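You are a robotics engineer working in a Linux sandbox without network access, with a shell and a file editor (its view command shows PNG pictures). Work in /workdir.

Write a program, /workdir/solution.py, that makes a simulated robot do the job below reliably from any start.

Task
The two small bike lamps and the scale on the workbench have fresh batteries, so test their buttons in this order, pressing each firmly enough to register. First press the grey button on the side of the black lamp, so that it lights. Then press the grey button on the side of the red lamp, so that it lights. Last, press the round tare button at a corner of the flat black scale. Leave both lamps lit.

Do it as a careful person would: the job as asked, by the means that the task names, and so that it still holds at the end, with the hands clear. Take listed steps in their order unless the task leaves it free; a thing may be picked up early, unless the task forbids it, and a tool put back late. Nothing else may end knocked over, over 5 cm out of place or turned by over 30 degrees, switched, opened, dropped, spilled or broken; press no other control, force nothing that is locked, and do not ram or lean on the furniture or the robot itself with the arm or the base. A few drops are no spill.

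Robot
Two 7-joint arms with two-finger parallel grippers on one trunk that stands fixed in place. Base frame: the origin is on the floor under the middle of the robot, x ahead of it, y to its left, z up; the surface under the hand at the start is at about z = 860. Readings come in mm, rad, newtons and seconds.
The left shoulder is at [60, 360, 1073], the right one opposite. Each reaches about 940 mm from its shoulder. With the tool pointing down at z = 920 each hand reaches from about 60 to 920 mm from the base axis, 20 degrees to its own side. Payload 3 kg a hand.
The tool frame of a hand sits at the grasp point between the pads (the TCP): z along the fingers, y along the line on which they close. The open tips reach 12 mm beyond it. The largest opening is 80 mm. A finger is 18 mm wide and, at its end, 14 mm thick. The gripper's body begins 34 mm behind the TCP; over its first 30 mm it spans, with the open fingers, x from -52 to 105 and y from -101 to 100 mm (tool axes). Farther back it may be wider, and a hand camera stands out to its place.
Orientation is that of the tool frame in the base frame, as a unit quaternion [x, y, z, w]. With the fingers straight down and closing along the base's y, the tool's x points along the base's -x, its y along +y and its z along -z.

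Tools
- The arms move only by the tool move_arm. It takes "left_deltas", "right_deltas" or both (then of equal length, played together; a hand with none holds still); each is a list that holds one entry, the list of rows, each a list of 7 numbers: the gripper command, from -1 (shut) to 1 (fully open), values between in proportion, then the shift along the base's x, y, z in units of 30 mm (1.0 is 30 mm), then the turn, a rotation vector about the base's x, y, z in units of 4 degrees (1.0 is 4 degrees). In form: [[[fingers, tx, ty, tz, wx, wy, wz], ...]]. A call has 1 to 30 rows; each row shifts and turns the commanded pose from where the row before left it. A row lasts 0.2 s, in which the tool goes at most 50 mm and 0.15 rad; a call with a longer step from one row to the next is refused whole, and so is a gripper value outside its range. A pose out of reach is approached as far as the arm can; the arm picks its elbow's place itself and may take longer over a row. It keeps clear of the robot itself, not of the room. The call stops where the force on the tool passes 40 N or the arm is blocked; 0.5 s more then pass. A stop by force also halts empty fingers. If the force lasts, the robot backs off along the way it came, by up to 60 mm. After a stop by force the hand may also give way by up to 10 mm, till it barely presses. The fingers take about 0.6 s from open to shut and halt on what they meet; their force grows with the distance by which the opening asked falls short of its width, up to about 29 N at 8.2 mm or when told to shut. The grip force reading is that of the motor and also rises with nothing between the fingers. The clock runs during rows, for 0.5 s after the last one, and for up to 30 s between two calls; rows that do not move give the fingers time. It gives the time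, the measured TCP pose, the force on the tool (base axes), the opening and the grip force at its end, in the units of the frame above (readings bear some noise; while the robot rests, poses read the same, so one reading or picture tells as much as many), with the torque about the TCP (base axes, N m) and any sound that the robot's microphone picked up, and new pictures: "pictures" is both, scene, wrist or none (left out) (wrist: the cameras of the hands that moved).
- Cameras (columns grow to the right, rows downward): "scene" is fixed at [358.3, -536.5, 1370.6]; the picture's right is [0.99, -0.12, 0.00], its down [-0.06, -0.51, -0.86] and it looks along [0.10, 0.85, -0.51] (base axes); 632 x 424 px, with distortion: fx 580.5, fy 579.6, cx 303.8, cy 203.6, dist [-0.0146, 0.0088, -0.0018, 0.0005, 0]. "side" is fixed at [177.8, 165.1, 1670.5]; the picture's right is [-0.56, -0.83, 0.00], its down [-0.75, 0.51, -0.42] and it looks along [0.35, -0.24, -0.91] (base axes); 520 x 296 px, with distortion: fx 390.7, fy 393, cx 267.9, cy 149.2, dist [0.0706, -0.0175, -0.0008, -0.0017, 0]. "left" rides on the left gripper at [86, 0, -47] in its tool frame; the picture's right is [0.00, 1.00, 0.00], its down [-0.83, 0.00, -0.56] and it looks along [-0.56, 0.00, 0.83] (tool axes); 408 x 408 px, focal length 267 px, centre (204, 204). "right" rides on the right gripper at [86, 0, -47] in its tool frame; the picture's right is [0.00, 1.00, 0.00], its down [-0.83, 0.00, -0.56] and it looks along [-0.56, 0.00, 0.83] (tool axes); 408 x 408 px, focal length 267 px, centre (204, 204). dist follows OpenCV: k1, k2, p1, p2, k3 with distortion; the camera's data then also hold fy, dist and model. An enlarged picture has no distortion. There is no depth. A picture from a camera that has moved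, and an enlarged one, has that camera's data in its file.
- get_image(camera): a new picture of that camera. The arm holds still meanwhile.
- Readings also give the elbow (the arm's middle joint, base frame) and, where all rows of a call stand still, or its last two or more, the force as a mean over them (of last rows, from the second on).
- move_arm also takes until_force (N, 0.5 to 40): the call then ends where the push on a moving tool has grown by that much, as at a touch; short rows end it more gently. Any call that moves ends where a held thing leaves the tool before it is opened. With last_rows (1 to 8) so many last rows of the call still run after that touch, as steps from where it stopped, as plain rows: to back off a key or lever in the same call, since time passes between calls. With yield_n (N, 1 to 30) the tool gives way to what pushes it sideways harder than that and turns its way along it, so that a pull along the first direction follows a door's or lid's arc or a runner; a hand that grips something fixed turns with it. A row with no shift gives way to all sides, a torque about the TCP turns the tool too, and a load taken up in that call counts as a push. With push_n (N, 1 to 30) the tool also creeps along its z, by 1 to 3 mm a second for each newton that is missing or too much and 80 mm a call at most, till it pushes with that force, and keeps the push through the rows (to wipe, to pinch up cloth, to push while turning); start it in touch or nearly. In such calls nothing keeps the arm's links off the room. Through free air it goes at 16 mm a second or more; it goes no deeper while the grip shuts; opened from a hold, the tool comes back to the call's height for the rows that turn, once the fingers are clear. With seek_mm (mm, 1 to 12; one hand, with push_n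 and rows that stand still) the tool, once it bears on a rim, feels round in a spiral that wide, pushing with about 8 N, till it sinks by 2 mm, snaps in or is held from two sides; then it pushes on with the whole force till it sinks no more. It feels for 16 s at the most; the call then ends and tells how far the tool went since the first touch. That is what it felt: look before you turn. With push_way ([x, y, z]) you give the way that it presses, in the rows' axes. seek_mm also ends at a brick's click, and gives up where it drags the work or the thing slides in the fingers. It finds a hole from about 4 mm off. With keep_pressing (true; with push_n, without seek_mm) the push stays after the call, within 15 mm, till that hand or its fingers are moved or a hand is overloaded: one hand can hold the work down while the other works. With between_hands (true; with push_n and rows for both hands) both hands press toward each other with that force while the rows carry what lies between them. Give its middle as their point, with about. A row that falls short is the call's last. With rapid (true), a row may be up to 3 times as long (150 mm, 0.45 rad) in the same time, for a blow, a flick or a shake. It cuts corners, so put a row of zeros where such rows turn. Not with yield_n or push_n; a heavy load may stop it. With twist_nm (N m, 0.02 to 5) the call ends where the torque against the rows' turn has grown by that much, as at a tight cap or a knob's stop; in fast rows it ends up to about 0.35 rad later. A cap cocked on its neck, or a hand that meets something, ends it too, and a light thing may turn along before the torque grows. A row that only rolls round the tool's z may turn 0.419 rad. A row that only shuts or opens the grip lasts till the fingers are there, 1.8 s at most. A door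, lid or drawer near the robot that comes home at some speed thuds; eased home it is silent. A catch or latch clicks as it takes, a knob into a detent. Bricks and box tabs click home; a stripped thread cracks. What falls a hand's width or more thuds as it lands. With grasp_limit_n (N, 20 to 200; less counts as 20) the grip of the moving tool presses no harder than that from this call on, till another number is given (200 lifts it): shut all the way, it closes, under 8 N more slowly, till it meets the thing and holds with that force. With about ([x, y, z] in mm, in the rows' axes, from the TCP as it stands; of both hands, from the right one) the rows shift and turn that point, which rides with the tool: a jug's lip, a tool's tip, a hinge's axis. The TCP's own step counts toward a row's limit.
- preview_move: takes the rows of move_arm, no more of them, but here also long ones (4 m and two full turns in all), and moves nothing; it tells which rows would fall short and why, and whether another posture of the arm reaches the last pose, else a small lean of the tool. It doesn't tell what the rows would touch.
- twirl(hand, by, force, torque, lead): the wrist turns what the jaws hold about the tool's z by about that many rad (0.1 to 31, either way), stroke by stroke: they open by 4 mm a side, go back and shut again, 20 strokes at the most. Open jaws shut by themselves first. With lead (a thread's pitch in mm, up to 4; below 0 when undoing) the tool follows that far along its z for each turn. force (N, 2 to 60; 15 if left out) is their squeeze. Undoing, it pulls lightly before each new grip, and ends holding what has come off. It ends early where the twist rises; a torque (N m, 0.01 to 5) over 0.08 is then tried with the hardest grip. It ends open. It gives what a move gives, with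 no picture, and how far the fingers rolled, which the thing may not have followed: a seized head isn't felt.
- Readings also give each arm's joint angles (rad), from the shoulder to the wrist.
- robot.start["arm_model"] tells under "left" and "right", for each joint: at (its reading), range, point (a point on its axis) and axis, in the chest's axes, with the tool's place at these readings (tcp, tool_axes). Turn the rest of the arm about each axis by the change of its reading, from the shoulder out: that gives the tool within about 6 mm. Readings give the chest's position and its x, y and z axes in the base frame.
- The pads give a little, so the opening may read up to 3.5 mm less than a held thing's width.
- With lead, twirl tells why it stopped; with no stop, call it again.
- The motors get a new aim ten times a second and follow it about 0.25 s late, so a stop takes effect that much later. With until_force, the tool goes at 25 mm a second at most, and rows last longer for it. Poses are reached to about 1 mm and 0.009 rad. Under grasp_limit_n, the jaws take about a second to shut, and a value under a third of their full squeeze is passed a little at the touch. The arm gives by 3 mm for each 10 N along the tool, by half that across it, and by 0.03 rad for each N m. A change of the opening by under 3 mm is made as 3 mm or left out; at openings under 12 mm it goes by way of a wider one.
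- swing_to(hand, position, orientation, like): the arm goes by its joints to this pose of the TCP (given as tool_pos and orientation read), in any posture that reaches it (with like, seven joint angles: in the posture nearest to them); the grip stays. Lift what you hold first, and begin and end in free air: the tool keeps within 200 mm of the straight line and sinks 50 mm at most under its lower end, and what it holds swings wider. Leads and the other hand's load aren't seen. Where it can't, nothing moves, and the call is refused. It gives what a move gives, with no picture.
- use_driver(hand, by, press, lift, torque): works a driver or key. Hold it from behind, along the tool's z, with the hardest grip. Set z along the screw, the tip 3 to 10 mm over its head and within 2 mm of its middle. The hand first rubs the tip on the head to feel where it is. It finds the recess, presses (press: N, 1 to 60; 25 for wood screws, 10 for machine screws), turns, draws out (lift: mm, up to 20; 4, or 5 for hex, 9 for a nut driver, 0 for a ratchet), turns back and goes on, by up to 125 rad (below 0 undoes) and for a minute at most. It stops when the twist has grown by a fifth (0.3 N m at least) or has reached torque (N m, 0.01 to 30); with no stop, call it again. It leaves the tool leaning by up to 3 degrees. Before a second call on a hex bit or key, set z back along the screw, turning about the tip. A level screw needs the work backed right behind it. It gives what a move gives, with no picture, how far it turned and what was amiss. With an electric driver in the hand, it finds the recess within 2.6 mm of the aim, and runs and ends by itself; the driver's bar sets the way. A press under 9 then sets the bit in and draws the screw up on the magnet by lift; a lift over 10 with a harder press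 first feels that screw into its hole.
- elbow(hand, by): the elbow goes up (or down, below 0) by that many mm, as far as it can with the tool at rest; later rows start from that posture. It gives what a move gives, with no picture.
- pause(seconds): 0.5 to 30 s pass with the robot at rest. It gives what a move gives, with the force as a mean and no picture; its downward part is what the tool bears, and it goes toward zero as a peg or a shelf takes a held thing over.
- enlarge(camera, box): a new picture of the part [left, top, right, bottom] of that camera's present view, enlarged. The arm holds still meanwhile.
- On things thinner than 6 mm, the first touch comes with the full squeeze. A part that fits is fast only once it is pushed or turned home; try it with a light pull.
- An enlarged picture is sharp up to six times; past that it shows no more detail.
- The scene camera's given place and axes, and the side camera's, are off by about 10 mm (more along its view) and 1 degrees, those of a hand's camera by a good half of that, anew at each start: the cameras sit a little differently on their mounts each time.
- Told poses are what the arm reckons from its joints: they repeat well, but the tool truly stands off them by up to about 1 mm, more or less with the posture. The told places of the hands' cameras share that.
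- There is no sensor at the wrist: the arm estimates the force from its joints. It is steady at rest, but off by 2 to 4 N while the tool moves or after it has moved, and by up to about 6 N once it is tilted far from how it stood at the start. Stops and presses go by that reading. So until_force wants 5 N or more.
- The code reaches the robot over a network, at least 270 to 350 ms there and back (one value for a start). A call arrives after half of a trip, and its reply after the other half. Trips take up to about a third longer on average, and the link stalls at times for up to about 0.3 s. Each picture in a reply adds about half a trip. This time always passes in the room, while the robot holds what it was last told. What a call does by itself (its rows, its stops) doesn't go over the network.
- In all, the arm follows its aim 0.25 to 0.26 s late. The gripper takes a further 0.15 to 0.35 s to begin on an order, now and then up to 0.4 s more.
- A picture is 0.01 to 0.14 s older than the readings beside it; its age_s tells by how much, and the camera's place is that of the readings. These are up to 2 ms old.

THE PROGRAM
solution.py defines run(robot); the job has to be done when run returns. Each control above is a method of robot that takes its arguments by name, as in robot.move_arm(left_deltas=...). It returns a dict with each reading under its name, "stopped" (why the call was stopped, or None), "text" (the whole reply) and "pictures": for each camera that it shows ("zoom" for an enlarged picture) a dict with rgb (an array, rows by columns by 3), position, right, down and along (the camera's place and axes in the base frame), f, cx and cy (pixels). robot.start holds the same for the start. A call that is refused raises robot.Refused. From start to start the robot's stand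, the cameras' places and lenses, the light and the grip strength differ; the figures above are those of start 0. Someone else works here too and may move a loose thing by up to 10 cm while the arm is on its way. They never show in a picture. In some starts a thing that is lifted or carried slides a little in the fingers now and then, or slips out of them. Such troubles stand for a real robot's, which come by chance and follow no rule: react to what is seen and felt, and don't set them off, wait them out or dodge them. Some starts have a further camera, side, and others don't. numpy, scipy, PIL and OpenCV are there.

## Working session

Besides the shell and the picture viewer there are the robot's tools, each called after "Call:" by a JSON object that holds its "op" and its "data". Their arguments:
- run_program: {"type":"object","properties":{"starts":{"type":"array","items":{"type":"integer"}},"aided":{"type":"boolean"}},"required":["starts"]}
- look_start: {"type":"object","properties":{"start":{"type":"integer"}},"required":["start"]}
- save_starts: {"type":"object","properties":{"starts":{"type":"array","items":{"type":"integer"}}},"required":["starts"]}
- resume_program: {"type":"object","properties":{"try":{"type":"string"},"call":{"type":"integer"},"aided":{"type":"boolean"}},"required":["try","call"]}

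Start 0 reads:
clock: 0.0
left_tool_pos: [548.9, 255.4, 1116.7]
left_orientation: [0.0, 1.0, 0.001, 0.0]
left_wrist_force: [0.0, 0.0, 0.0]
left_wrist_torque: [0.0, 0.0, 0.0]
left_opening: 79.9
left_grasp_force: 0.0
left_joint angles: [0.106, -0.175, 0.098, 2.149, 0.017, 1.168, 0.195]
left_elbow: [85.1, 349.0, 1397.9]
right_tool_pos: [508.2, -126.9, 1112.4]
right_orientation: [0.0, 1.0, 0.0, 0.0]
right_wrist_force: [0.0, 0.0, 0.0]
right_wrist_torque: [0.0, 0.0, 0.0]
right_opening: 79.9
right_grasp_force: 0.0
right_joint angles: [0.384, -0.157, 0.091, 2.14, 0.016, 1.157, 0.468]
right_elbow: [87.0, -341.1, 1398.0]
chest position: [-0.0, 0.1, 1072.9]
chest axes: [[1.0, -0.0002, 0.0], [0.0002, 1.0, 0.0], [0.0, 0.0, 1.0]]
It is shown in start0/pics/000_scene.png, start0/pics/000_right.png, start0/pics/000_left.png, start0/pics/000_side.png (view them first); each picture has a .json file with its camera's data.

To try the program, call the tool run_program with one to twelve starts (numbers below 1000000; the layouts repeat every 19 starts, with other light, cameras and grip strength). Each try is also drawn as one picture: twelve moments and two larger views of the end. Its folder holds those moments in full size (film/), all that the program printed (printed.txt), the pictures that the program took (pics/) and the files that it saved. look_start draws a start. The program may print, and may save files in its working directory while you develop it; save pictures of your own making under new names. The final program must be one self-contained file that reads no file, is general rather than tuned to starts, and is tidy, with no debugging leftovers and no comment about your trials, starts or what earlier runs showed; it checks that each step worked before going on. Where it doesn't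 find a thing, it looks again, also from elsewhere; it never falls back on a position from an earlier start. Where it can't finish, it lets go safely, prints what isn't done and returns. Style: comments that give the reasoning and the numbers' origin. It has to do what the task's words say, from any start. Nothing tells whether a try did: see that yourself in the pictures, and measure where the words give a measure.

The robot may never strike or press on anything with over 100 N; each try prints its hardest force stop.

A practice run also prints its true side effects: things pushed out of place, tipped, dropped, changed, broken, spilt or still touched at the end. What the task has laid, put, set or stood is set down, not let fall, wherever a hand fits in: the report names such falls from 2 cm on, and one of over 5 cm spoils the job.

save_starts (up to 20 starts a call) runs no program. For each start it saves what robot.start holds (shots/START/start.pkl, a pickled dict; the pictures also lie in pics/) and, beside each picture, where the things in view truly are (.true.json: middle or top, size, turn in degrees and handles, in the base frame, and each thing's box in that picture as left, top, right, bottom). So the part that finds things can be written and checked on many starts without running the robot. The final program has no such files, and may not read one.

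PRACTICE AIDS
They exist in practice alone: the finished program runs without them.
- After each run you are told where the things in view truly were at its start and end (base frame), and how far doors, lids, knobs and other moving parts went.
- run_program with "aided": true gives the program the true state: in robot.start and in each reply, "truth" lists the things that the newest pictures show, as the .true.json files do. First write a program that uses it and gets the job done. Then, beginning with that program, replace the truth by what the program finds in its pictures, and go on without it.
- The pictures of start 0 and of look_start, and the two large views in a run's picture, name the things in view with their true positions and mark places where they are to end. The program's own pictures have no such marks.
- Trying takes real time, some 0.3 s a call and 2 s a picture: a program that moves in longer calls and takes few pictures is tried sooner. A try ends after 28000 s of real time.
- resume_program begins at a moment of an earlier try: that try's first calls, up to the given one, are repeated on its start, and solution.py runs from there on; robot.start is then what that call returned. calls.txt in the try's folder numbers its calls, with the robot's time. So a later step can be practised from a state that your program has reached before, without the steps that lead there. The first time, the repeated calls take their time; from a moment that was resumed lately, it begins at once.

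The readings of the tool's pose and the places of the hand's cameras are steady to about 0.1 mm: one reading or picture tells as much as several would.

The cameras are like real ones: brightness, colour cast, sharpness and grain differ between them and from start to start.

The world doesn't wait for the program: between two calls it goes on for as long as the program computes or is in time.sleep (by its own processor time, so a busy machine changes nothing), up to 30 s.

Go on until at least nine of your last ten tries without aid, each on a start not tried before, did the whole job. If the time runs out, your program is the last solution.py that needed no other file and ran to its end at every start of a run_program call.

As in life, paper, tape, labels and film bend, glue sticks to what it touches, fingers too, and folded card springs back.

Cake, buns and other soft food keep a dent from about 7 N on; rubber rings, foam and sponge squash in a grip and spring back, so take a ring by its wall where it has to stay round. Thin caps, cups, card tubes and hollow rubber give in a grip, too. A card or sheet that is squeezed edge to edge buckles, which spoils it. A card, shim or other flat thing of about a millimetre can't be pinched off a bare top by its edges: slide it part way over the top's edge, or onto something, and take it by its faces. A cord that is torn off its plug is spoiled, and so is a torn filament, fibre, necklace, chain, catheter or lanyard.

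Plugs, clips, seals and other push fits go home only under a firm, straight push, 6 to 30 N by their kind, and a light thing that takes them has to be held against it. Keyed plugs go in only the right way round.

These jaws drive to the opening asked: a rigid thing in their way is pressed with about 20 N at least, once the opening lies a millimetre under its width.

```bash
cd /workdir; ls -laR . | head -50; cat start0/pics/*.json; nproc; free -g; python3 -c "import cv2, numpy, scipy; print(cv2.__version__, numpy.__version__, scipy.__version__)"; pip list 2>/dev/null
```

```text
.:
total 16
drwxr-xr-x  4 agent agent 4096 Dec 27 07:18 .
drwxr-xr-x 22 root  root  4096 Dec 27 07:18 ..
drwxr-xr-x  2 agent agent 4096 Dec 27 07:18 pics
drwxr-xr-x  3 agent agent 4096 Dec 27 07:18 start0

./pics:
total 8
drwxr-xr-x 2 agent agent 4096 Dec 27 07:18 .
drwxr-xr-x 4 agent agent 4096 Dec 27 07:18 ..

./start0:
total 12
drwxr-xr-x 3 agent agent 4096 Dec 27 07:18 .
drwxr-xr-x 4 agent agent 4096 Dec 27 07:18 ..
drwxr-xr-x 2 agent agent 4096 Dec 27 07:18 pics

./start0/pics:
total 1124
drwxr-xr-x 2 agent agent   4096 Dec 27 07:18 .
drwxr-xr-x 3 agent agent   4096 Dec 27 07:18 ..
-rw-r--r-- 1 agent agent    191 Jan  1  1970 000_left.json
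-rw-r--r-- 1 agent agent 250406 Jan  1  1970 000_left.png
-rw-r--r-- 1 agent agent    195 Jan  1  1970 000_right.json
-rw-r--r-- 1 agent agent 258701 Jan  1  1970 000_right.png
-rw-r--r-- 1 agent agent    276 Jan  1  1970 000_scene.json
-rw-r--r-- 1 agent agent 386037 Jan  1  1970 000_scene.png
-rw-r--r-- 1 agent agent    277 Jan  1  1970 000_side.json
-rw-r--r-- 1 agent agent 217750 Jan  1  1970 000_side.png
{"position": [464.2, 256.1, 1163.3], "right": [0.0002, 1.0, 0.0007], "down": [0.8265, -0.0005, 0.563], "along": [0.563, 0.0005, -0.8265], "f": 266.7, "cx": 204.0, "cy": 204.0, "age_s": 0.038}{"position": [422.1, -127.6, 1159.1], "right": [0.0001, 1.0, -0.0003], "down": [0.8267, 0.0001, 0.5627], "along": [0.5627, -0.0003, -0.8267], "f": 266.7, "cx": 204.0, "cy": 204.0, "age_s": 0.039}{"position": [358.3, -536.5, 1370.6], "right": [0.9926, -0.1214, 0.0], "down": [-0.0622, -0.5085, -0.8588], "along": [0.1042, 0.8525, -0.5123], "f": 580.5, "cx": 303.8, "cy": 203.6, "fy": 579.6, "dist": [-0.0146, 0.0088, -0.0018, 0.0005, 0], "model": "radial", "age_s": 0.105}{"position": [177.8, 165.1, 1670.5], "right": [-0.5639, -0.8259, 0.0], "down": [-0.7502, 0.5122, -0.4181], "along": [0.3453, -0.2358, -0.9084], "f": 390.7, "cx": 267.9, "cy": 149.2, "fy": 393.0, "dist": [0.0706, -0.0175, -0.0008, -0.0017, 0], "model": "radial", "age_s": 0.061}2
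               total        used        free      shared  buff/cache   available
Mem:               3           0           3           0           0           3
Swap:              0           0           0
4.12.0 2.3.5 1.16.1
```

View /workdir/start0/pics/000_scene.png

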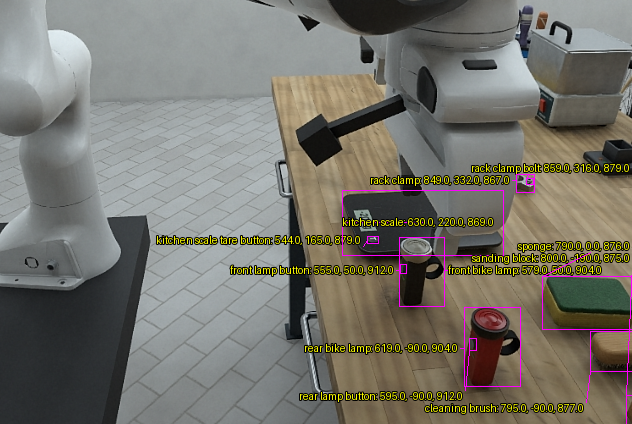

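View /workdir/start0/pics/000_right.png

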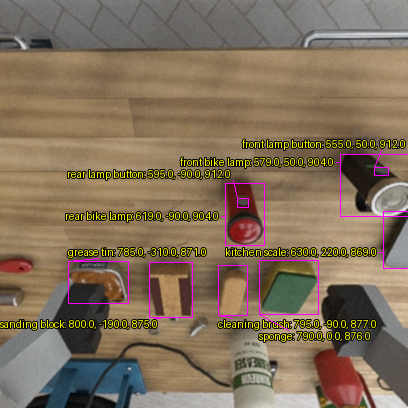

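View /workdir/start0/pics/000_left.png

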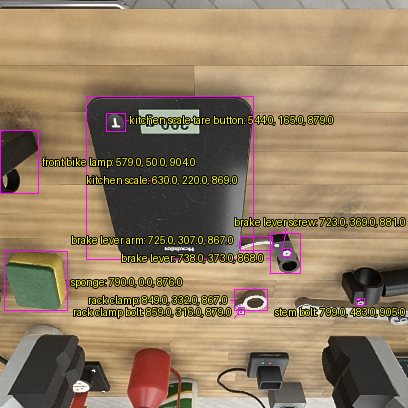

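View /workdir/start0/pics/000_side.png

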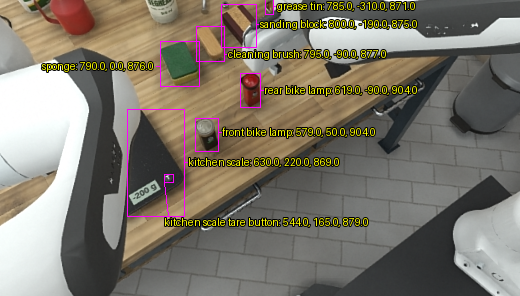

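Call:
{"op": "save_starts", "data": {"starts": [0,1,2,3,4,5,6,7,8,9,10,11,12,13,14,15,16,17,18]}}

```text
shots/0: start.pkl, pics/000_scene.true.json, pics/000_right.true.json, pics/000_left.true.json, pics/000_side.true.json
shots/1: start.pkl, pics/000_scene.true.json, pics/000_right.true.json, pics/000_left.true.json, pics/000_side.true.json
shots/2: start.pkl, pics/000_scene.true.json, pics/000_right.true.json, pics/000_left.true.json, pics/000_side.true.json
shots/3: start.pkl, pics/000_scene.true.json, pics/000_right.true.json, pics/000_left.true.json, pics/000_side.true.json
shots/4: start.pkl, pics/000_scene.true.json, pics/000_right.true.json, pics/000_left.true.json, pics/000_side.true.json
shots/5: start.pkl, pics/000_scene.true.json, pics/000_right.true.json, pics/000_left.true.json, pics/000_side.true.json
shots/6: start.pkl, pics/000_scene.true.json, pics/000_right.true.json, pics/000_left.true.json, pics/000_side.true.json
shots/7: start.pkl, pics/000_scene.true.json, pics/000_right.true.json, pics/000_left.true.json, pics/000_side.true.json
shots/8: start.pkl, pics/000_scene.true.json, pics/000_right.true.json, pics/000_left.true.json, pics/000_side.true.json
shots/9: start.pkl, pics/000_scene.true.json, pics/000_right.true.json, pics/000_left.true.json, pics/000_side.true.json
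shots/10: start.pkl, pics/000_scene.true.json, pics/000_right.true.json, pics/000_left.true.json, pics/000_side.true.json
shots/11: start.pkl, pics/000_scene.true.json, pics/000_right.true.json, pics/000_left.true.json, pics/000_side.true.json
shots/12: start.pkl, pics/000_scene.true.json, pics/000_right.true.json, pics/000_left.true.json, pics/000_side.true.json
shots/13: start.pkl, pics/000_scene.true.json, pics/000_right.true.json, pics/000_left.true.json, pics/000_side.true.json
shots/14: start.pkl, pics/000_scene.true.json, pics/000_right.true.json, pics/000_left.true.json, pics/000_side.true.json
shots/15: start.pkl, pics/000_scene.true.json, pics/000_right.true.json, pics/000_left.true.json, pics/000_side.true.json
shots/16: start.pkl, pics/000_scene.true.json, pics/000_right.true.json, pics/000_left.true.json, pics/000_side.true.json
shots/17: start.pkl, pics/000_scene.true.json, pics/000_right.true.json, pics/000_left.true.json, pics/000_side.true.json
shots/18: start.pkl, pics/000_scene.true.json, pics/000_right.true.json, pics/000_left.true.json, pics/000_side.true.json
```

```bash
cd /workdir; ls shots/0 shots/0/pics; cat shots/0/pics/000_right.true.json; echo; cat shots/0/pics/000_left.true.json; python3 - <<'E'
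import pickle
d=pickle.load(open('shots/0/start.pkl','rb'))
for k,v in d.items():
    if k=='pictures':
        for c,p in v.items(): print(c,{a:(b if a!='rgb' else b.shape) for a,b in p.items()})
    else: print(k,repr(v))
E
```

```text
shots/0:
pics
start.pkl

shots/0/pics:
000_left.json
000_left.png
000_left.true.json
000_right.json
000_right.png
000_right.true.json
000_scene.json
000_scene.png
000_scene.true.json
000_side.json
000_side.png
000_side.true.json
{"time_s": 0.0, "things": [{"name": "front lamp button", "centre": [555.0, 50.0, 912.0], "handles": [[553.0, 50.0, 912.0]], "moves": "slides", "axis": [1.0, 0.0, 0.0], "now": -0.0, "shut_open": [0.0, 2.0], "box": [374, 167, 388, 175]}, {"name": "rear lamp button", "centre": [595.0, -90.0, 912.0], "handles": [[593.0, -90.0, 912.0]], "moves": "slides", "axis": [1.0, 0.0, 0.0], "now": -0.0, "shut_open": [0.0, 2.0], "box": [237, 198, 248, 207]}, {"name": "kitchen scale tare button", "centre": [544.0, 165.0, 879.0], "handles": [[544.0, 165.0, 881.0]], "moves": "slides", "axis": [0.0, 0.0, -1.0], "now": -0.0, "shut_open": [0.0, 2.0]}, {"name": "rear bike lamp", "centre": [619.0, -90.0, 904.0], "size": [39.0, 58.0, 88.0], "yaw": -90.0, "tilt": 0, "foot_top_z": [860.0, 948.0], "box": [225, 183, 264, 245]}, {"name": "kitchen scale", "centre": [630.0, 220.0, 869.0], "size": [170.0, 220.0, 18.0], "yaw": -90.0, "tilt": 0, "foot_top_z": [860.0, 879.0], "box": [383, 211, 408, 268]}, {"name": "front bike lamp", "centre": [579.0, 50.0, 904.0], "size": [39.0, 58.0, 88.0], "yaw": -90.0, "tilt": 0, "foot_top_z": [860.0, 948.0], "box": [340, 154, 408, 216]}, {"name": "brake lever arm", "centre": [725.0, 307.0, 867.0], "moves": "turns", "axis": [0.01, -0.02, 1.0], "pivot": [714.0, 355.0, 868.0], "now": -0.0, "shut_open": [0.0, 32.0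]}, {"name": "brake lever screw", "centre": [723.0, 369.0, 881.0], "moves": "turns", "axis": [-0.01, 0.02, -1.0], "pivot": [723.0, 369.0, 876.0], "now": 0.0, "shut_open": [-720.0, 760.0]}, {"name": "brake lever", "centre": [738.0, 373.0, 868.0], "size": [67.0, 35.0, 16.0], "yaw": -164.0, "tilt": 1, "foot_top_z": [860.0, 877.0]}, {"name": "cleaning brush", "centre": [795.0, -90.0, 877.0], "size": [95.0, 36.0, 34.0], "yaw": -5.0, "tilt": 0, "foot_top_z": [860.0, 894.0], "box": [218, 265, 247, 315]}, {"name": "sanding block", "centre": [800.0, -190.0, 875.0], "size": [110.0, 62.0, 30.0], "yaw": 0.0, "tilt": 0, "foot_top_z": [860.0, 890.0], "box": [149, 262, 192, 317]}, {"name": "sponge", "centre": [790.0, 0.0, 876.0], "corners": [[839.0, 22.0, 863.0], [751.0, 37.0, 863.0], [741.0, -22.0, 877.0], [829.0, -37.0, 889.0]], "top_z": 892.0, "box": [259, 260, 318, 314]}, {"name": "rack clamp bolt", "centre": [859.0, 316.0, 879.0], "moves": "turns", "axis": [0.0, 0.0, -1.0], "pivot": [859.0, 316.0, 874.0], "now": 0.0, "shut_open": [-720.0, 760.0]}, {"name": "rack clamp", "centre": [849.0, 332.0, 867.0], "size": [55.0, 38.0, 14.0], "yaw": -60.0, "tilt": 0, "foot_top_z": [860.0, 874.0]}, {"name": "stem bolt", "centre": [799.0, 483.0, 905.0], "moves": "turns", "axis": [0.0, 0.0, -1.0], "pivot": [799.0, 483.0, 900.0], "now": 0.0, "shut_open": [-720.0, 760.0]}, {"name": "grease tin", "centre": [785.0, -310.0, 871.0], "size": [85.0, 85.0, 22.0], "yaw": -90.0, "tilt": 0, "foot_top_z": [860.0, 882.0], "box": [68, 261, 128, 303]}]}
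{"time_s": 0.0, "things": [{"name": "front lamp button", "centre": [555.0, 50.0, 912.0], "handles": [[553.0, 50.0, 912.0]], "moves": "slides", "axis": [1.0, 0.0, 0.0], "now": -0.0, "shut_open": [0.0, 2.0]}, {"name": "rear lamp button", "centre": [595.0, -90.0, 912.0], "handles": [[593.0, -90.0, 912.0]], "moves": "slides", "axis": [1.0, 0.0, 0.0], "now": -0.0, "shut_open": [0.0, 2.0]}, {"name": "kitchen scale tare button", "centre": [544.0, 165.0, 879.0], "handles": [[544.0, 165.0, 881.0]], "moves": "slides", "axis": [0.0, 0.0, -1.0], "now": -0.0, "shut_open": [0.0, 2.0], "box": [106, 113, 125, 131]}, {"name": "rear bike lamp", "centre": [619.0, -90.0, 904.0], "size": [39.0, 58.0, 88.0], "yaw": -90.0, "tilt": 0, "foot_top_z": [860.0, 948.0]}, {"name": "kitchen scale", "centre": [630.0, 220.0, 869.0], "size": [170.0, 220.0, 18.0], "yaw": -90.0, "tilt": 0, "foot_top_z": [860.0, 879.0], "box": [86, 96, 253, 259]}, {"name": "front bike lamp", "centre": [579.0, 50.0, 904.0], "size": [39.0, 58.0, 88.0], "yaw": -90.0, "tilt": 0, "foot_top_z": [860.0, 948.0], "box": [0, 130, 38, 193]}, {"name": "brake lever arm", "centre": [725.0, 307.0, 867.0], "moves": "turns", "axis": [0.01, -0.02, 1.0], "pivot": [714.0, 355.0, 868.0], "now": -0.0, "shut_open": [0.0, 32.0], "box": [240, 236, 272, 250]}, {"name": "brake lever screw", "centre": [723.0, 369.0, 881.0], "moves": "turns", "axis": [-0.01, 0.02, -1.0], "pivot": [723.0, 369.0, 876.0], "now": 0.0, "shut_open": [-720.0, 760.0], "box": [282, 248, 291, 256]}, {"name": "brake lever", "centre": [738.0, 373.0, 868.0], "size": [67.0, 35.0, 16.0], "yaw": -164.0, "tilt": 1, "foot_top_z": [860.0, 877.0], "box": [270, 233, 300, 273]}, {"name": "cleaning brush", "centre": [795.0, -90.0, 877.0], "size": [95.0, 36.0, 34.0], "yaw": -5.0, "tilt": 0, "foot_top_z":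 [860.0, 894.0]}, {"name": "sanding block", "centre": [800.0, -190.0, 875.0], "size": [110.0, 62.0, 30.0], "yaw": 0.0, "tilt": 0, "foot_top_z": [860.0, 890.0]}, {"name": "sponge", "centre": [790.0, 0.0, 876.0], "corners": [[839.0, 22.0, 863.0], [751.0, 37.0, 863.0], [741.0, -22.0, 877.0], [829.0, -37.0, 889.0]], "top_z": 892.0, "box": [4, 251, 67, 310]}, {"name": "rack clamp bolt", "centre": [859.0, 316.0, 879.0], "moves": "turns", "axis": [0.0, 0.0, -1.0], "pivot": [859.0, 316.0, 874.0], "now": 0.0, "shut_open": [-720.0, 760.0], "box": [238, 307, 244, 314]}, {"name": "rack clamp", "centre": [849.0, 332.0, 867.0], "size": [55.0, 38.0, 14.0], "yaw": -60.0, "tilt": 0, "foot_top_z": [860.0, 874.0], "box": [234, 289, 267, 310]}, {"name": "stem bolt", "centre": [799.0, 483.0, 905.0], "moves": "turns", "axis": [0.0, 0.0, -1.0], "pivot": [799.0, 483.0, 900.0], "now": 0.0, "shut_open": [-720.0, 760.0], "box": [356, 298, 364, 305]}, {"name": "grease tin", "centre": [785.0, -310.0, 871.0], "size": [85.0, 85.0, 22.0], "yaw": -90.0, "tilt": 0, "foot_top_z": [860.0, 882.0]}]}stopped None
text 'clock: 0.0\nleft_tool_pos: [548.9, 255.4, 1116.7]\nleft_orientation: [0.0, 1.0, 0.001, 0.0]\nleft_wrist_force: [0.0, 0.0, 0.0]\nleft_wrist_torque: [0.0, 0.0, 0.0]\nleft_opening: 79.9\nleft_grasp_force: 0.0\nleft_joint angles: [0.106, -0.175, 0.098, 2.149, 0.017, 1.168, 0.195]\nleft_elbow: [85.1, 349.0, 1397.9]\nright_tool_pos: [508.2, -126.9, 1112.4]\nright_orientation: [0.0, 1.0, 0.0, 0.0]\nright_wrist_force: [0.0, 0.0, 0.0]\nright_wrist_torque: [0.0, 0.0, 0.0]\nright_opening: 79.9\nright_grasp_force: 0.0\nright_joint angles: [0.384, -0.157, 0.091, 2.14, 0.016, 1.157, 0.468]\nright_elbow: [87.0, -341.1, 1398.0]\nchest position: [-0.0, 0.1, 1072.9]\nchest axes: [[1.0, -0.0002, 0.0], [0.0002, 1.0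, 0.0], [0.0, 0.0, 1.0]]'
clock 0.0
left_tool_pos [548.9, 255.4, 1116.7]
left_orientation [0.0, 1.0, 0.001, 0.0]
left_wrist_force [0.0, 0.0, 0.0]
left_wrist_torque [0.0, 0.0, 0.0]
left_opening 79.9
left_grasp_force 0.0
left_joint angles [0.106, -0.175, 0.098, 2.149, 0.017, 1.168, 0.195]
left_elbow [85.1, 349.0, 1397.9]
right_tool_pos [508.2, -126.9, 1112.4]
right_orientation [0.0, 1.0, 0.0, 0.0]
right_wrist_force [0.0, 0.0, 0.0]
right_wrist_torque [0.0, 0.0, 0.0]
right_opening 79.9
right_grasp_force 0.0
right_joint angles [0.384, -0.157, 0.091, 2.14, 0.016, 1.157, 0.468]
right_elbow [87.0, -341.1, 1398.0]
chest position [-0.0, 0.1, 1072.9]
chest axes [[1.0, -0.0002, 0.0], [0.0002, 1.0, 0.0], [0.0, 0.0, 1.0]]
scene {'position': array([ 358.3, -536.5, 1370.6]), 'right': array([ 0.9926, -0.1214,  0.    ]), 'down': array([-0.0622, -0.5085, -0.8588]), 'along': array([ 0.1042,  0.8525, -0.5123]), 'f': 580.5, 'cx': 303.8, 'cy': 203.6, 'fy': 579.6, 'dist': array([-0.0146,  0.0088, -0.0018,  0.0005,  0.    ]), 'model': 'radial', 'age_s': 0.105, 'rgb': (424, 632, 3)}
right {'position': array([ 422.1, -127.6, 1159.1]), 'right': array([ 1.e-04,  1.e+00, -3.e-04]), 'down': array([8.267e-01, 1.000e-04, 5.627e-01]), 'along': array([ 5.627e-01, -3.000e-04, -8.267e-01]), 'f': 266.7, 'cx': 204.0, 'cy': 204.0, 'age_s': 0.039, 'rgb': (408, 408, 3)}
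left {'position': array([ 464.2,  256.1, 1163.3]), 'right': array([2.e-04, 1.e+00, 7.e-04]), 'down': array([ 8.265e-01, -5.000e-04,  5.630e-01]), 'along': array([ 5.630e-01,  5.000e-04, -8.265e-01]), 'f': 266.7, 'cx': 204.0, 'cy': 204.0, 'age_s': 0.038, 'rgb': (408, 408, 3)}
side {'position': array([ 177.8,  165.1, 1670.5]), 'right': array([-0.5639, -0.8259,  0.    ]), 'down': array([-0.7502,  0.5122, -0.4181]), 'along': array([ 0.3453, -0.2358, -0.9084]), 'f': 390.7, 'cx': 267.9, 'cy': 149.2, 'fy': 393.0, 'dist': array([ 0.0706, -0.0175, -0.0008, -0.0017,  0.    ]), 'model': 'radial', 'age_s': 0.061, 'rgb': (296, 520, 3)}
arm_model {'left': {'at': [0.10664, -0.17523, 0.09809, 2.1485, 0.01745, 1.16693, 0.19635], 'range': [[-2.86234, 2.86234], [-1.72788, 1.72788], [-2.86234, 2.86234], [0.10472, 3.03687], [-2.86234, 2.86234], [-0.57596, 3.12414], [-3.64774, 2.07694]], 'point': [[60.0, 360.0, 0.0], [60.0, 360.0, 0.0], [5.2, 365.9, 311.2], [84.7, 349.2, 325.5], [462.6, 272.6, 250.7], [462.6, 272.6, 250.7], [549.0, 255.6, 143.7]], 'axis': [[0.0, 0.0, -1.0], [0.1064, 0.9943, 0.0], [0.1734, -0.0186, -0.9847], [0.2018, 0.9793, 0.0171], [-0.9022, 0.1791, 0.3924], [0.1952, 0.9808, 0.0011], [-0.0008, -0.0009, 1.0]], 'slides': [False, False, False, False, False, False, False], 'tcp': [549.1, 255.7, 43.7], 'tool_axes': [[-1.0, 0.0002, -0.0008], [0.0002, 1.0, 0.0009], [0.0008, 0.0009, -1.0]]}, 'right': {'at': [0.38485, -0.15708, 0.09041, 2.14047, 0.01518, 1.15733, 0.4681], 'range': [[-2.86234, 2.86234], [-1.72788, 1.72788], [-2.86234, 2.86234], [0.10472, 3.03687], [-2.86234, 2.86234], [-0.57596, 3.12414], [-3.64774, 2.07694]], 'point': [[60.0, -360.0, 0.0], [60.0, -360.0, 0.0], [14.2, -378.6, 312.1], [86.6, -341.2, 325.0], [429.5, -166.5, 246.3], [429.5, -166.5, 246.3], [508.1, -126.8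, 139.3]], 'axis': [[0.0, 0.0, 1.0], [-0.3754, 0.9269, 0.0], [-0.145, -0.0587, 0.9877], [-0.4564, 0.8897, -0.0141], [0.8174, 0.413, -0.4015], [-0.451, 0.8925, -0.0001], [0.0003, 0.0, -1.0]], 'slides': [False, False, False, False, False, False, False], 'tcp': [508.1, -126.8, 39.3], 'tool_axes': [[-1.0, 0.0002, -0.0003], [0.0002, 1.0, 0.0], [0.0003, 0.0, -1.0]]}}
```

```bash
cd /workdir; python3 - <<'E'
import pickle,json,glob
for s in range(19):
    d=pickle.load(open(f'shots/{s}/start.pkl','rb'))
    T={}
    for f in glob.glob(f'shots/{s}/pics/*.true.json'):
        for t in json.load(open(f))['things']: T[t['name']]=t
    print(s,d['left_tool_pos'],d['right_tool_pos'],list(d['pictures']), d['pictures']['scene']['position'],d['pictures']['scene']['rgb'].shape,d['pictures']['left']['f'],d['pictures']['left']['rgb'].shape)
    for n in ['front bike lamp','front lamp button','rear bike lamp','rear lamp button','kitchen scale','kitchen scale tare button']:
        t=T.get(n)
        if t: print('    ',n,t['centre'],t.get('size'),t.get('yaw'),t.get('axis'),t.get('handles'),t.get('foot_top_z'))
    print('    ',[ (n,T[n]['centre'][:2]) for n in T if 'lamp' not in n.replace('clamp','') and 'scale' not in n and 'moves' not in T[n]])
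E
```

```text
0 [548.9, 255.4, 1116.7] [508.2, -126.9, 1112.4] ['scene', 'right', 'left', 'side'] [ 358.3 -536.5 1370.6] (424, 632, 3) 266.7 (408, 408, 3)
     front bike lamp [579.0, 50.0, 904.0] [39.0, 58.0, 88.0] -90.0 None None [860.0, 948.0]
     front lamp button [555.0, 50.0, 912.0] None None [1.0, 0.0, 0.0] [[553.0, 50.0, 912.0]] None
     rear bike lamp [619.0, -90.0, 904.0] [39.0, 58.0, 88.0] -90.0 None None [860.0, 948.0]
     rear lamp button [595.0, -90.0, 912.0] None None [1.0, 0.0, 0.0] [[593.0, -90.0, 912.0]] None
     kitchen scale [630.0, 220.0, 869.0] [170.0, 220.0, 18.0] -90.0 None None [860.0, 879.0]
     kitchen scale tare button [544.0, 165.0, 879.0] None None [0.0, 0.0, -1.0] [[544.0, 165.0, 881.0]] None
     [('brake lever', [738.0, 373.0]), ('cleaning brush', [795.0, -90.0]), ('sanding block', [800.0, -190.0]), ('sponge', [790.0, 0.0]), ('rack clamp', [849.0, 332.0]), ('grease tin', [785.0, -310.0])]
1 [621.1, 253.0, 1116.8] [519.9, -249.9, 1114.2] ['scene', 'right', 'left', 'side'] [ 747.6  369.4 1609.5] (424, 632, 3) 266.7 (408, 408, 3)
     front bike lamp [629.0, -50.0, 904.0] [39.0, 58.0, 88.0] -90.0 None None [860.0, 948.0]
     front lamp button [605.0, -50.0, 912.0] None None [1.0, 0.0, 0.0] [[603.0, -50.0, 912.0]] None
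     rear bike lamp [669.0, -190.0, 904.0] [39.0, 58.0, 88.0] -90.0 None None [860.0, 948.0]
     rear lamp button [645.0, -190.0, 912.0] None None [1.0, 0.0, 0.0] [[643.0, -190.0, 912.0]] None
     kitchen scale [680.0, 120.0, 869.0] [170.0, 220.0, 18.0] -90.0 None None [860.0, 879.0]
     kitchen scale tare button [594.0, 65.0, 879.0] None None [0.0, 0.0, -1.0] [[594.0, 65.0, 881.0]] None
     [('brake lever', [788.0, 273.0]), ('handlebar stem', [836.0, 444.0]), ('rack clamp', [899.0, 232.0]), ('cleaning brush', [845.0, -190.0]), ('sanding block', [850.0, -290.0]), ('sponge', [840.0, -100.0])]
2 [602.2, 275.4, 1084.8] [486.5, -173.3, 1170.3] ['scene', 'right', 'left', 'side'] [ 757.   376.1 1603.8] (424, 632, 3) 266.7 (408, 408, 3)
     front bike lamp [629.0, 0.0, 904.0] [39.0, 58.0, 88.0] -90.0 None None [860.0, 948.0]
     front lamp button [605.0, 0.0, 912.0] None None [1.0, 0.0, 0.0] [[603.0, 0.0, 912.0]] None
     rear bike lamp [669.0, -140.0, 904.0] [39.0, 58.0, 88.0] -90.0 None None [860.0, 948.0]
     rear lamp button [645.0, -140.0, 912.0] None None [1.0, 0.0, 0.0] [[643.0, -140.0, 912.0]] None
     kitchen scale [680.0, 170.0, 869.0] [170.0, 220.0, 18.0] -90.0 None None [860.0, 879.0]
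     kitchen scale tare button [594.0, 115.0, 879.0] None None [0.0, 0.0, -1.0] [[594.0, 115.0, 881.0]] None
     [('brake lever', [788.0, 323.0]), ('rack clamp', [899.0, 282.0]), ('handlebar stem', [836.0, 494.0]), ('spare crank arm', [921.0, 463.0])]
3 [589.6, 310.3, 1111.0] [550.8, -231.5, 1145.6] ['scene', 'right', 'left', 'side'] [ 251.8 -565.  1461.9] (424, 632, 3) 266.7 (408, 408, 3)
     front bike lamp [579.0, 50.0, 904.0] [39.0, 58.0, 88.0] -90.0 None None [860.0, 948.0]
     front lamp button [555.0, 50.0, 912.0] None None [1.0, 0.0, 0.0] [[553.0, 50.0, 912.0]] None
     rear bike lamp [619.0, -90.0, 904.0] [39.0, 58.0, 88.0] -90.0 None None [860.0, 948.0]
     rear lamp button [595.0, -90.0, 912.0] None None [1.0, 0.0, 0.0] [[593.0, -90.0, 912.0]] None
     kitchen scale [630.0, 220.0, 869.0] [170.0, 220.0, 18.0] -90.0 None None [860.0, 879.0]
     kitchen scale tare button [544.0, 165.0, 879.0] None None [0.0, 0.0, -1.0] [[544.0, 165.0, 881.0]] None
     [('brake lever', [738.0, 374.0]), ('rack clamp', [849.0, 333.0]), ('grease tin', [785.0, -310.0]), ('sanding block', [800.0, -190.0]), ('handlebar stem', [786.0, 544.0]), ('cleaning brush', [795.0, -90.0])]
4 [499.4, 120.3, 1086.4] [497.7, -295.8, 1133.4] ['scene', 'right', 'left', 'side'] [ 692.1  435.2 1408.1] (424, 632, 3) 266.7 (408, 408, 3)
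     front bike lamp [629.0, -50.0, 904.0] [39.0, 58.0, 88.0] -90.0 None None [860.0, 948.0]
     front lamp button [605.0, -50.0, 912.0] None None [1.0, 0.0, 0.0] [[603.0, -50.0, 912.0]] None
     rear bike lamp [669.0, -190.0, 904.0] [39.0, 58.0, 88.0] -90.0 None None [860.0, 948.0]
     rear lamp button [645.0, -190.0, 912.0] None None [1.0, 0.0, 0.0] [[643.0, -190.0, 912.0]] None
     kitchen scale [680.0, 120.0, 869.0] [170.0, 220.0, 18.0] -90.0 None None [860.0, 879.0]
     kitchen scale tare button [594.0, 65.0, 879.0] None None [0.0, 0.0, -1.0] [[594.0, 65.0, 881.0]] None
     [('brake lever', [788.0, 274.0]), ('sanding block', [850.0, -290.0]), ('cleaning brush', [845.0, -190.0]), ('grease tin', [835.0, -410.0])]
5 [655.3, 199.9, 1125.0] [479.4, -266.0, 1112.2] ['scene', 'right', 'left', 'side'] [ 275.1  517.4 1484.4] (424, 632, 3) 266.7 (408, 408, 3)
     front bike lamp [629.0, 0.0, 904.0] [39.0, 58.0, 88.0] -90.0 None None [860.0, 948.0]
     front lamp button [605.0, 0.0, 912.0] None None [1.0, 0.0, 0.0] [[603.0, 0.0, 912.0]] None
     rear bike lamp [669.0, -140.0, 904.0] [39.0, 58.0, 88.0] -90.0 None None [860.0, 948.0]
     rear lamp button [645.0, -140.0, 912.0] None None [1.0, 0.0, 0.0] [[643.0, -140.0, 912.0]] None
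     kitchen scale [680.0, 170.0, 869.0] [170.0, 220.0, 18.0] -90.0 None None [860.0, 879.0]
     kitchen scale tare button [594.0, 115.0, 879.0] None None [0.0, 0.0, -1.0] [[594.0, 115.0, 881.0]] None
     [('brake lever', [788.0, 324.0]), ('rack clamp', [899.0, 283.0]), ('sponge', [840.0, -50.0]), ('handlebar stem', [836.0, 494.0]), ('grease tin', [835.0, -360.0])]
6 [459.2, 273.4, 1161.8] [669.1, -160.7, 1140.2] ['scene', 'right', 'left', 'side'] [ 668.8  567.5 1545.2] (424, 632, 3) 266.7 (408, 408, 3)
     front bike lamp [579.0, 50.0, 904.0] [39.0, 58.0, 88.0] -90.0 None None [860.0, 948.0]
     front lamp button [555.0, 50.0, 912.0] None None [1.0, 0.0, 0.0] [[553.0, 50.0, 912.0]] None
     rear bike lamp [619.0, -90.0, 904.0] [39.0, 58.0, 88.0] -90.0 None None [860.0, 948.0]
     kitchen scale [630.0, 220.0, 869.0] [170.0, 220.0, 18.0] -90.0 None None [860.0, 879.0]
     kitchen scale tare button [544.0, 165.0, 879.0] None None [0.0, 0.0, -1.0] [[544.0, 165.0, 881.0]] None
     [('cleaning brush', [795.0, -90.0]), ('sanding block', [800.0, -190.0]), ('degreaser bottle cap', [960.0, -50.0]), ('grease tin', [785.0, -310.0]), ('sponge', [790.0, 0.0]), ('nut', [895.0, -195.0]), ('degreaser bottle', [960.0, -50.0]), ('bolt', [925.0, -150.0]), ('washer', [950.0, -240.0])]
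7 [615.6, 129.8, 1094.9] [463.3, -272.4, 1116.1] ['scene', 'right', 'left', 'side'] [ 234.2 -612.  1382.2] (424, 632, 3) 266.7 (408, 408, 3)
     front bike lamp [629.0, -50.0, 904.0] [39.0, 58.0, 88.0] -90.0 None None [860.0, 948.0]
     front lamp button [605.0, -50.0, 912.0] None None [1.0, 0.0, 0.0] [[603.0, -50.0, 912.0]] None
     rear bike lamp [669.0, -190.0, 904.0] [39.0, 58.0, 88.0] -90.0 None None [860.0, 948.0]
     rear lamp button [645.0, -190.0, 912.0] None None [1.0, 0.0, 0.0] [[643.0, -190.0, 912.0]] None
     kitchen scale [680.0, 120.0, 869.0] [170.0, 220.0, 18.0] -90.0 None None [860.0, 879.0]
     kitchen scale tare button [594.0, 65.0, 879.0] None None [0.0, 0.0, -1.0] [[594.0, 65.0, 881.0]] None
     [('brake lever', [788.0, 273.0]), ('rack clamp', [899.0, 232.0]), ('sponge', [840.0, -100.0]), ('handlebar stem', [836.0, 444.0]), ('cleaning brush', [845.0, -190.0])]
8 [619.5, 270.9, 1159.9] [566.6, -203.0, 1149.2] ['scene', 'right', 'left', 'side'] [ 365.5 -586.9 1421.5] (424, 632, 3) 266.7 (408, 408, 3)
     front bike lamp [629.0, 0.0, 904.0] [39.0, 58.0, 88.0] -90.0 None None [860.0, 948.0]
     front lamp button [605.0, 0.0, 912.0] None None [1.0, 0.0, 0.0] [[603.0, 0.0, 912.0]] None
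     rear bike lamp [669.0, -140.0, 904.0] [39.0, 58.0, 88.0] -90.0 None None [860.0, 948.0]
     rear lamp button [645.0, -140.0, 912.0] None None [1.0, 0.0, 0.0] [[643.0, -140.0, 912.0]] None
     kitchen scale [680.0, 170.0, 869.0] [170.0, 220.0, 18.0] -90.0 None None [860.0, 879.0]
     kitchen scale tare button [594.0, 115.0, 879.0] None None [0.0, 0.0, -1.0] [[594.0, 115.0, 881.0]] None
     [('brake lever', [788.0, 323.0]), ('cleaning brush', [845.0, -140.0]), ('sanding block', [850.0, -240.0]), ('rack clamp', [899.0, 282.0]), ('handlebar stem', [836.0, 494.0]), ('sponge', [840.0, -50.0])]
9 [541.5, 313.7, 1095.7] [638.5, -275.4, 1135.5] ['scene', 'right', 'left', 'side'] [ 469.4 -649.1 1473.2] (424, 632, 3) 266.7 (408, 408, 3)
     front bike lamp [579.0, 50.0, 904.0] [39.0, 58.0, 88.0] -90.0 None None [860.0, 948.0]
     front lamp button [555.0, 50.0, 912.0] None None [1.0, 0.0, 0.0] [[553.0, 50.0, 912.0]] None
     rear bike lamp [619.0, -90.0, 904.0] [39.0, 58.0, 88.0] -90.0 None None [860.0, 948.0]
     rear lamp button [595.0, -90.0, 912.0] None None [1.0, 0.0, 0.0] [[593.0, -90.0, 912.0]] None
     kitchen scale [630.0, 220.0, 869.0] [170.0, 220.0, 18.0] -90.0 None None [860.0, 879.0]
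     kitchen scale tare button [544.0, 165.0, 879.0] None None [0.0, 0.0, -1.0] [[544.0, 165.0, 881.0]] None
     [('brake lever', [738.0, 373.0]), ('grease tin', [785.0, -310.0]), ('sanding block', [800.0, -190.0]), ('cleaning brush', [795.0, -90.0]), ('paint brush', [755.0, -510.0]), ('nut', [895.0, -195.0])]
10 [572.7, 216.7, 1092.6] [557.0, -286.6, 1150.6] ['scene', 'right', 'left', 'side'] [ 722.  -614.1 1390.3] (424, 632, 3) 266.7 (408, 408, 3)
     front bike lamp [629.0, -50.0, 904.0] [39.0, 58.0, 88.0] -90.0 None None [860.0, 948.0]
     front lamp button [605.0, -50.0, 912.0] None None [1.0, 0.0, 0.0] [[603.0, -50.0, 912.0]] None
     rear bike lamp [669.0, -190.0, 904.0] [39.0, 58.0, 88.0] -90.0 None None [860.0, 948.0]
     rear lamp button [645.0, -190.0, 912.0] None None [1.0, 0.0, 0.0] [[643.0, -190.0, 912.0]] None
     kitchen scale [680.0, 120.0, 869.0] [170.0, 220.0, 18.0] -90.0 None None [860.0, 879.0]
     kitchen scale tare button [594.0, 65.0, 879.0] None None [0.0, 0.0, -1.0] [[594.0, 65.0, 881.0]] None
     [('brake lever', [788.0, 274.0]), ('rack clamp', [899.0, 233.0]), ('sanding block', [850.0, -290.0]), ('handlebar stem', [836.0, 444.0]), ('cleaning brush', [845.0, -190.0]), ('grease tin', [835.0, -410.0])]
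11 [577.2, 192.0, 1094.8] [475.6, -248.7, 1152.7] ['scene', 'right', 'left', 'side'] [ 149.4 -516.8 1388.1] (424, 632, 3) 266.7 (408, 408, 3)
     front bike lamp [629.0, 0.0, 904.0] [39.0, 58.0, 88.0] -90.0 None None [860.0, 948.0]
     front lamp button [605.0, 0.0, 912.0] None None [1.0, 0.0, 0.0] [[603.0, 0.0, 912.0]] None
     rear bike lamp [669.0, -140.0, 904.0] [39.0, 58.0, 88.0] -90.0 None None [860.0, 948.0]
     rear lamp button [645.0, -140.0, 912.0] None None [1.0, 0.0, 0.0] [[643.0, -140.0, 912.0]] None
     kitchen scale [680.0, 170.0, 869.0] [170.0, 220.0, 18.0] -90.0 None None [860.0, 879.0]
     kitchen scale tare button [594.0, 115.0, 879.0] None None [0.0, 0.0, -1.0] [[594.0, 115.0, 881.0]] None
     [('brake lever', [788.0, 323.0]), ('rack clamp', [899.0, 282.0]), ('sponge', [840.0, -50.0]), ('handlebar stem', [836.0, 494.0])]
12 [494.6, 177.6, 1106.8] [535.5, -246.5, 1099.3] ['scene', 'right', 'left', 'side'] [ 621.3  761.  1690.7] (424, 632, 3) 266.7 (408, 408, 3)
     front bike lamp [629.0, -50.0, 904.0] [39.0, 58.0, 88.0] -90.0 None None [860.0, 948.0]
     front lamp button [605.0, -50.0, 912.0] None None [1.0, 0.0, 0.0] [[603.0, -50.0, 912.0]] None
     rear bike lamp [669.0, -190.0, 904.0] [39.0, 58.0, 88.0] -90.0 None None [860.0, 948.0]
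     rear lamp button [645.0, -190.0, 912.0] None None [1.0, 0.0, 0.0] [[643.0, -190.0, 912.0]] None
     kitchen scale [680.0, 120.0, 869.0] [170.0, 220.0, 18.0] -90.0 None None [860.0, 879.0]
     kitchen scale tare button [594.0, 65.0, 879.0] None None [0.0, 0.0, -1.0] [[594.0, 65.0, 881.0]] None
     [('cleaning brush', [845.0, -190.0]), ('brake lever', [788.0, 273.0]), ('sanding block', [850.0, -290.0]), ('sponge', [840.0, -100.0]), ('grease tin', [835.0, -410.0])]
13 [565.4, 260.3, 1084.2] [592.2, -221.0, 1159.0] ['scene', 'right', 'left', 'side'] [ 770.4  483.1 1514.3] (424, 632, 3) 266.7 (408, 408, 3)
     front bike lamp [629.0, 0.0, 904.0] [39.0, 58.0, 88.0] -90.0 None None [860.0, 948.0]
     front lamp button [605.0, 0.0, 912.0] None None [1.0, 0.0, 0.0] [[603.0, 0.0, 912.0]] None
     rear bike lamp [669.0, -140.0, 904.0] [39.0, 58.0, 88.0] -90.0 None None [860.0, 948.0]
     rear lamp button [645.0, -140.0, 912.0] None None [1.0, 0.0, 0.0] [[643.0, -140.0, 912.0]] None
     kitchen scale [680.0, 170.0, 869.0] [170.0, 220.0, 18.0] -90.0 None None [860.0, 879.0]
     kitchen scale tare button [594.0, 115.0, 879.0] None None [0.0, 0.0, -1.0] [[594.0, 115.0, 881.0]] None
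     [('brake lever', [788.0, 323.0]), ('cleaning brush', [845.0, -140.0]), ('sanding block', [850.0, -240.0]), ('rack clamp', [899.0, 282.0]), ('grease tin', [835.0, -360.0]), ('handlebar stem', [836.0, 494.0])]
14 [654.8, 212.9, 1065.5] [474.2, -235.3, 1089.1] ['scene', 'right', 'left', 'side'] [ 375.9  575.1 1437.1] (424, 632, 3) 266.7 (408, 408, 3)
     front bike lamp [629.0, -50.0, 904.0] [39.0, 58.0, 88.0] -90.0 None None [860.0, 948.0]
     front lamp button [605.0, -50.0, 912.0] None None [1.0, 0.0, 0.0] [[603.0, -50.0, 912.0]] None
     rear bike lamp [669.0, -190.0, 904.0] [39.0, 58.0, 88.0] -90.0 None None [860.0, 948.0]
     rear lamp button [645.0, -190.0, 912.0] None None [1.0, 0.0, 0.0] [[643.0, -190.0, 912.0]] None
     kitchen scale [680.0, 120.0, 869.0] [170.0, 220.0, 18.0] -90.0 None None [860.0, 879.0]
     kitchen scale tare button [594.0, 65.0, 879.0] None None [0.0, 0.0, -1.0] [[594.0, 65.0, 881.0]] None
     [('brake lever', [788.0, 273.0]), ('rack clamp', [899.0, 232.0]), ('handlebar stem', [836.0, 444.0]), ('spare crank arm', [921.0, 413.0]), ('sponge', [840.0, -100.0])]
15 [643.1, 265.1, 1099.5] [618.3, -281.1, 1146.2] ['scene', 'right', 'left', 'side'] [ 223.2 -570.5 1483.4] (424, 632, 3) 266.7 (408, 408, 3)
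     front bike lamp [629.0, 0.0, 904.0] [39.0, 58.0, 88.0] -90.0 None None [860.0, 948.0]
     front lamp button [605.0, 0.0, 912.0] None None [1.0, 0.0, 0.0] [[603.0, 0.0, 912.0]] None
     rear bike lamp [669.0, -140.0, 904.0] [39.0, 58.0, 88.0] -90.0 None None [860.0, 948.0]
     rear lamp button [645.0, -140.0, 912.0] None None [1.0, 0.0, 0.0] [[643.0, -140.0, 912.0]] None
     kitchen scale [680.0, 170.0, 869.0] [170.0, 220.0, 18.0] -90.0 None None [860.0, 879.0]
     kitchen scale tare button [594.0, 115.0, 879.0] None None [0.0, 0.0, -1.0] [[594.0, 115.0, 881.0]] None
     [('brake lever', [788.0, 324.0]), ('rack clamp', [899.0, 283.0]), ('sanding block', [850.0, -240.0]), ('grease tin', [835.0, -360.0]), ('handlebar stem', [836.0, 494.0]), ('cleaning brush', [845.0, -140.0])]
16 [517.4, 263.9, 1165.1] [555.1, -247.3, 1114.7] ['scene', 'right', 'left', 'side'] [ 840.9  464.2 1462.8] (424, 632, 3) 266.7 (408, 408, 3)
     front bike lamp [629.0, 0.0, 904.0] [39.0, 58.0, 88.0] -90.0 None None [860.0, 948.0]
     front lamp button [605.0, 0.0, 912.0] None None [1.0, 0.0, 0.0] [[603.0, 0.0, 912.0]] None
     rear bike lamp [669.0, -140.0, 904.0] [39.0, 58.0, 88.0] -90.0 None None [860.0, 948.0]
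     rear lamp button [645.0, -140.0, 912.0] None None [1.0, 0.0, 0.0] [[643.0, -140.0, 912.0]] None
     kitchen scale [680.0, 170.0, 869.0] [170.0, 220.0, 18.0] -90.0 None None [860.0, 879.0]
     kitchen scale tare button [594.0, 115.0, 879.0] None None [0.0, 0.0, -1.0] [[594.0, 115.0, 881.0]] None
     [('sanding block', [850.0, -240.0]), ('cleaning brush', [845.0, -140.0]), ('grease tin', [835.0, -360.0]), ('brake lever', [788.0, 323.0]), ('sponge', [840.0, -50.0])]
17 [532.4, 224.5, 1164.6] [622.2, -214.2, 1122.9] ['scene', 'right', 'left', 'side'] [ 315.   573.1 1434.7] (424, 632, 3) 266.7 (408, 408, 3)
     front bike lamp [629.0, 0.0, 904.0] [39.0, 58.0, 88.0] -90.0 None None [860.0, 948.0]
     front lamp button [605.0, 0.0, 912.0] None None [1.0, 0.0, 0.0] [[603.0, 0.0, 912.0]] None
     rear bike lamp [669.0, -140.0, 904.0] [39.0, 58.0, 88.0] -90.0 None None [860.0, 948.0]
     rear lamp button [645.0, -140.0, 912.0] None None [1.0, 0.0, 0.0] [[643.0, -140.0, 912.0]] None
     kitchen scale [680.0, 170.0, 869.0] [170.0, 220.0, 18.0] -90.0 None None [860.0, 879.0]
     kitchen scale tare button [594.0, 115.0, 879.0] None None [0.0, 0.0, -1.0] [[594.0, 115.0, 881.0]] None
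     [('cleaning brush', [845.0, -140.0]), ('sanding block', [850.0, -240.0]), ('grease tin', [835.0, -360.0]), ('sponge', [840.0, -50.0]), ('brake lever', [788.0, 323.0]), ('degreaser bottle cap', [1010.0, -100.0]), ('nut', [945.0, -245.0]), ('bolt', [975.0, -200.0])]
18 [568.2, 231.1, 1155.2] [569.0, -218.6, 1160.4] ['scene', 'right', 'left', 'side'] [ 300.9 -477.4 1522.1] (424, 632, 3) 266.7 (408, 408, 3)
     front bike lamp [629.0, 0.0, 904.0] [39.0, 58.0, 88.0] -90.0 None None [860.0, 948.0]
     front lamp button [605.0, 0.0, 912.0] None None [1.0, 0.0, 0.0] [[603.0, 0.0, 912.0]] None
     rear bike lamp [669.0, -140.0, 904.0] [39.0, 58.0, 88.0] -90.0 None None [860.0, 948.0]
     rear lamp button [645.0, -140.0, 912.0] None None [1.0, 0.0, 0.0] [[643.0, -140.0, 912.0]] None
     kitchen scale [680.0, 170.0, 869.0] [170.0, 220.0, 18.0] -90.0 None None [860.0, 879.0]
     kitchen scale tare button [594.0, 115.0, 879.0] None None [0.0, 0.0, -1.0] [[594.0, 115.0, 881.0]] None
     [('brake lever', [788.0, 323.0]), ('cleaning brush', [845.0, -140.0]), ('sanding block', [850.0, -240.0]), ('grease tin', [835.0, -360.0]), ('sponge', [840.0, -50.0]), ('rack clamp', [899.0, 282.0])]
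```

```bash
cd /workdir; mkdir -p view; python3 - <<'E'
import pickle,numpy as np,cv2
for g in range(4):
    rows=[]
    for s in range(g*5,min(19,g*5+5)):
        d=pickle.load(open(f'shots/{s}/start.pkl','rb'))
        ims=[]
        for c in ['right','left','scene']:
            im=d['pictures'][c]['rgb']
            h=380
            im=cv2.resize(im,(int(im.shape[1]*h/im.shape[0]),h))
            ims.append(im)
        r=np.hstack(ims); R=np.zeros((380,1450,3),np.uint8); R[:,:min(1450,r.shape[1])]=r[:,:1450]
        cv2.putText(R,str(s),(5,25),0,1,(255,255,0),2)
        rows.append(R)
    cv2.imwrite(f'view/m{g}.png',np.vstack(rows)[:,:,::-1])
E
```

```text
(no output)
```

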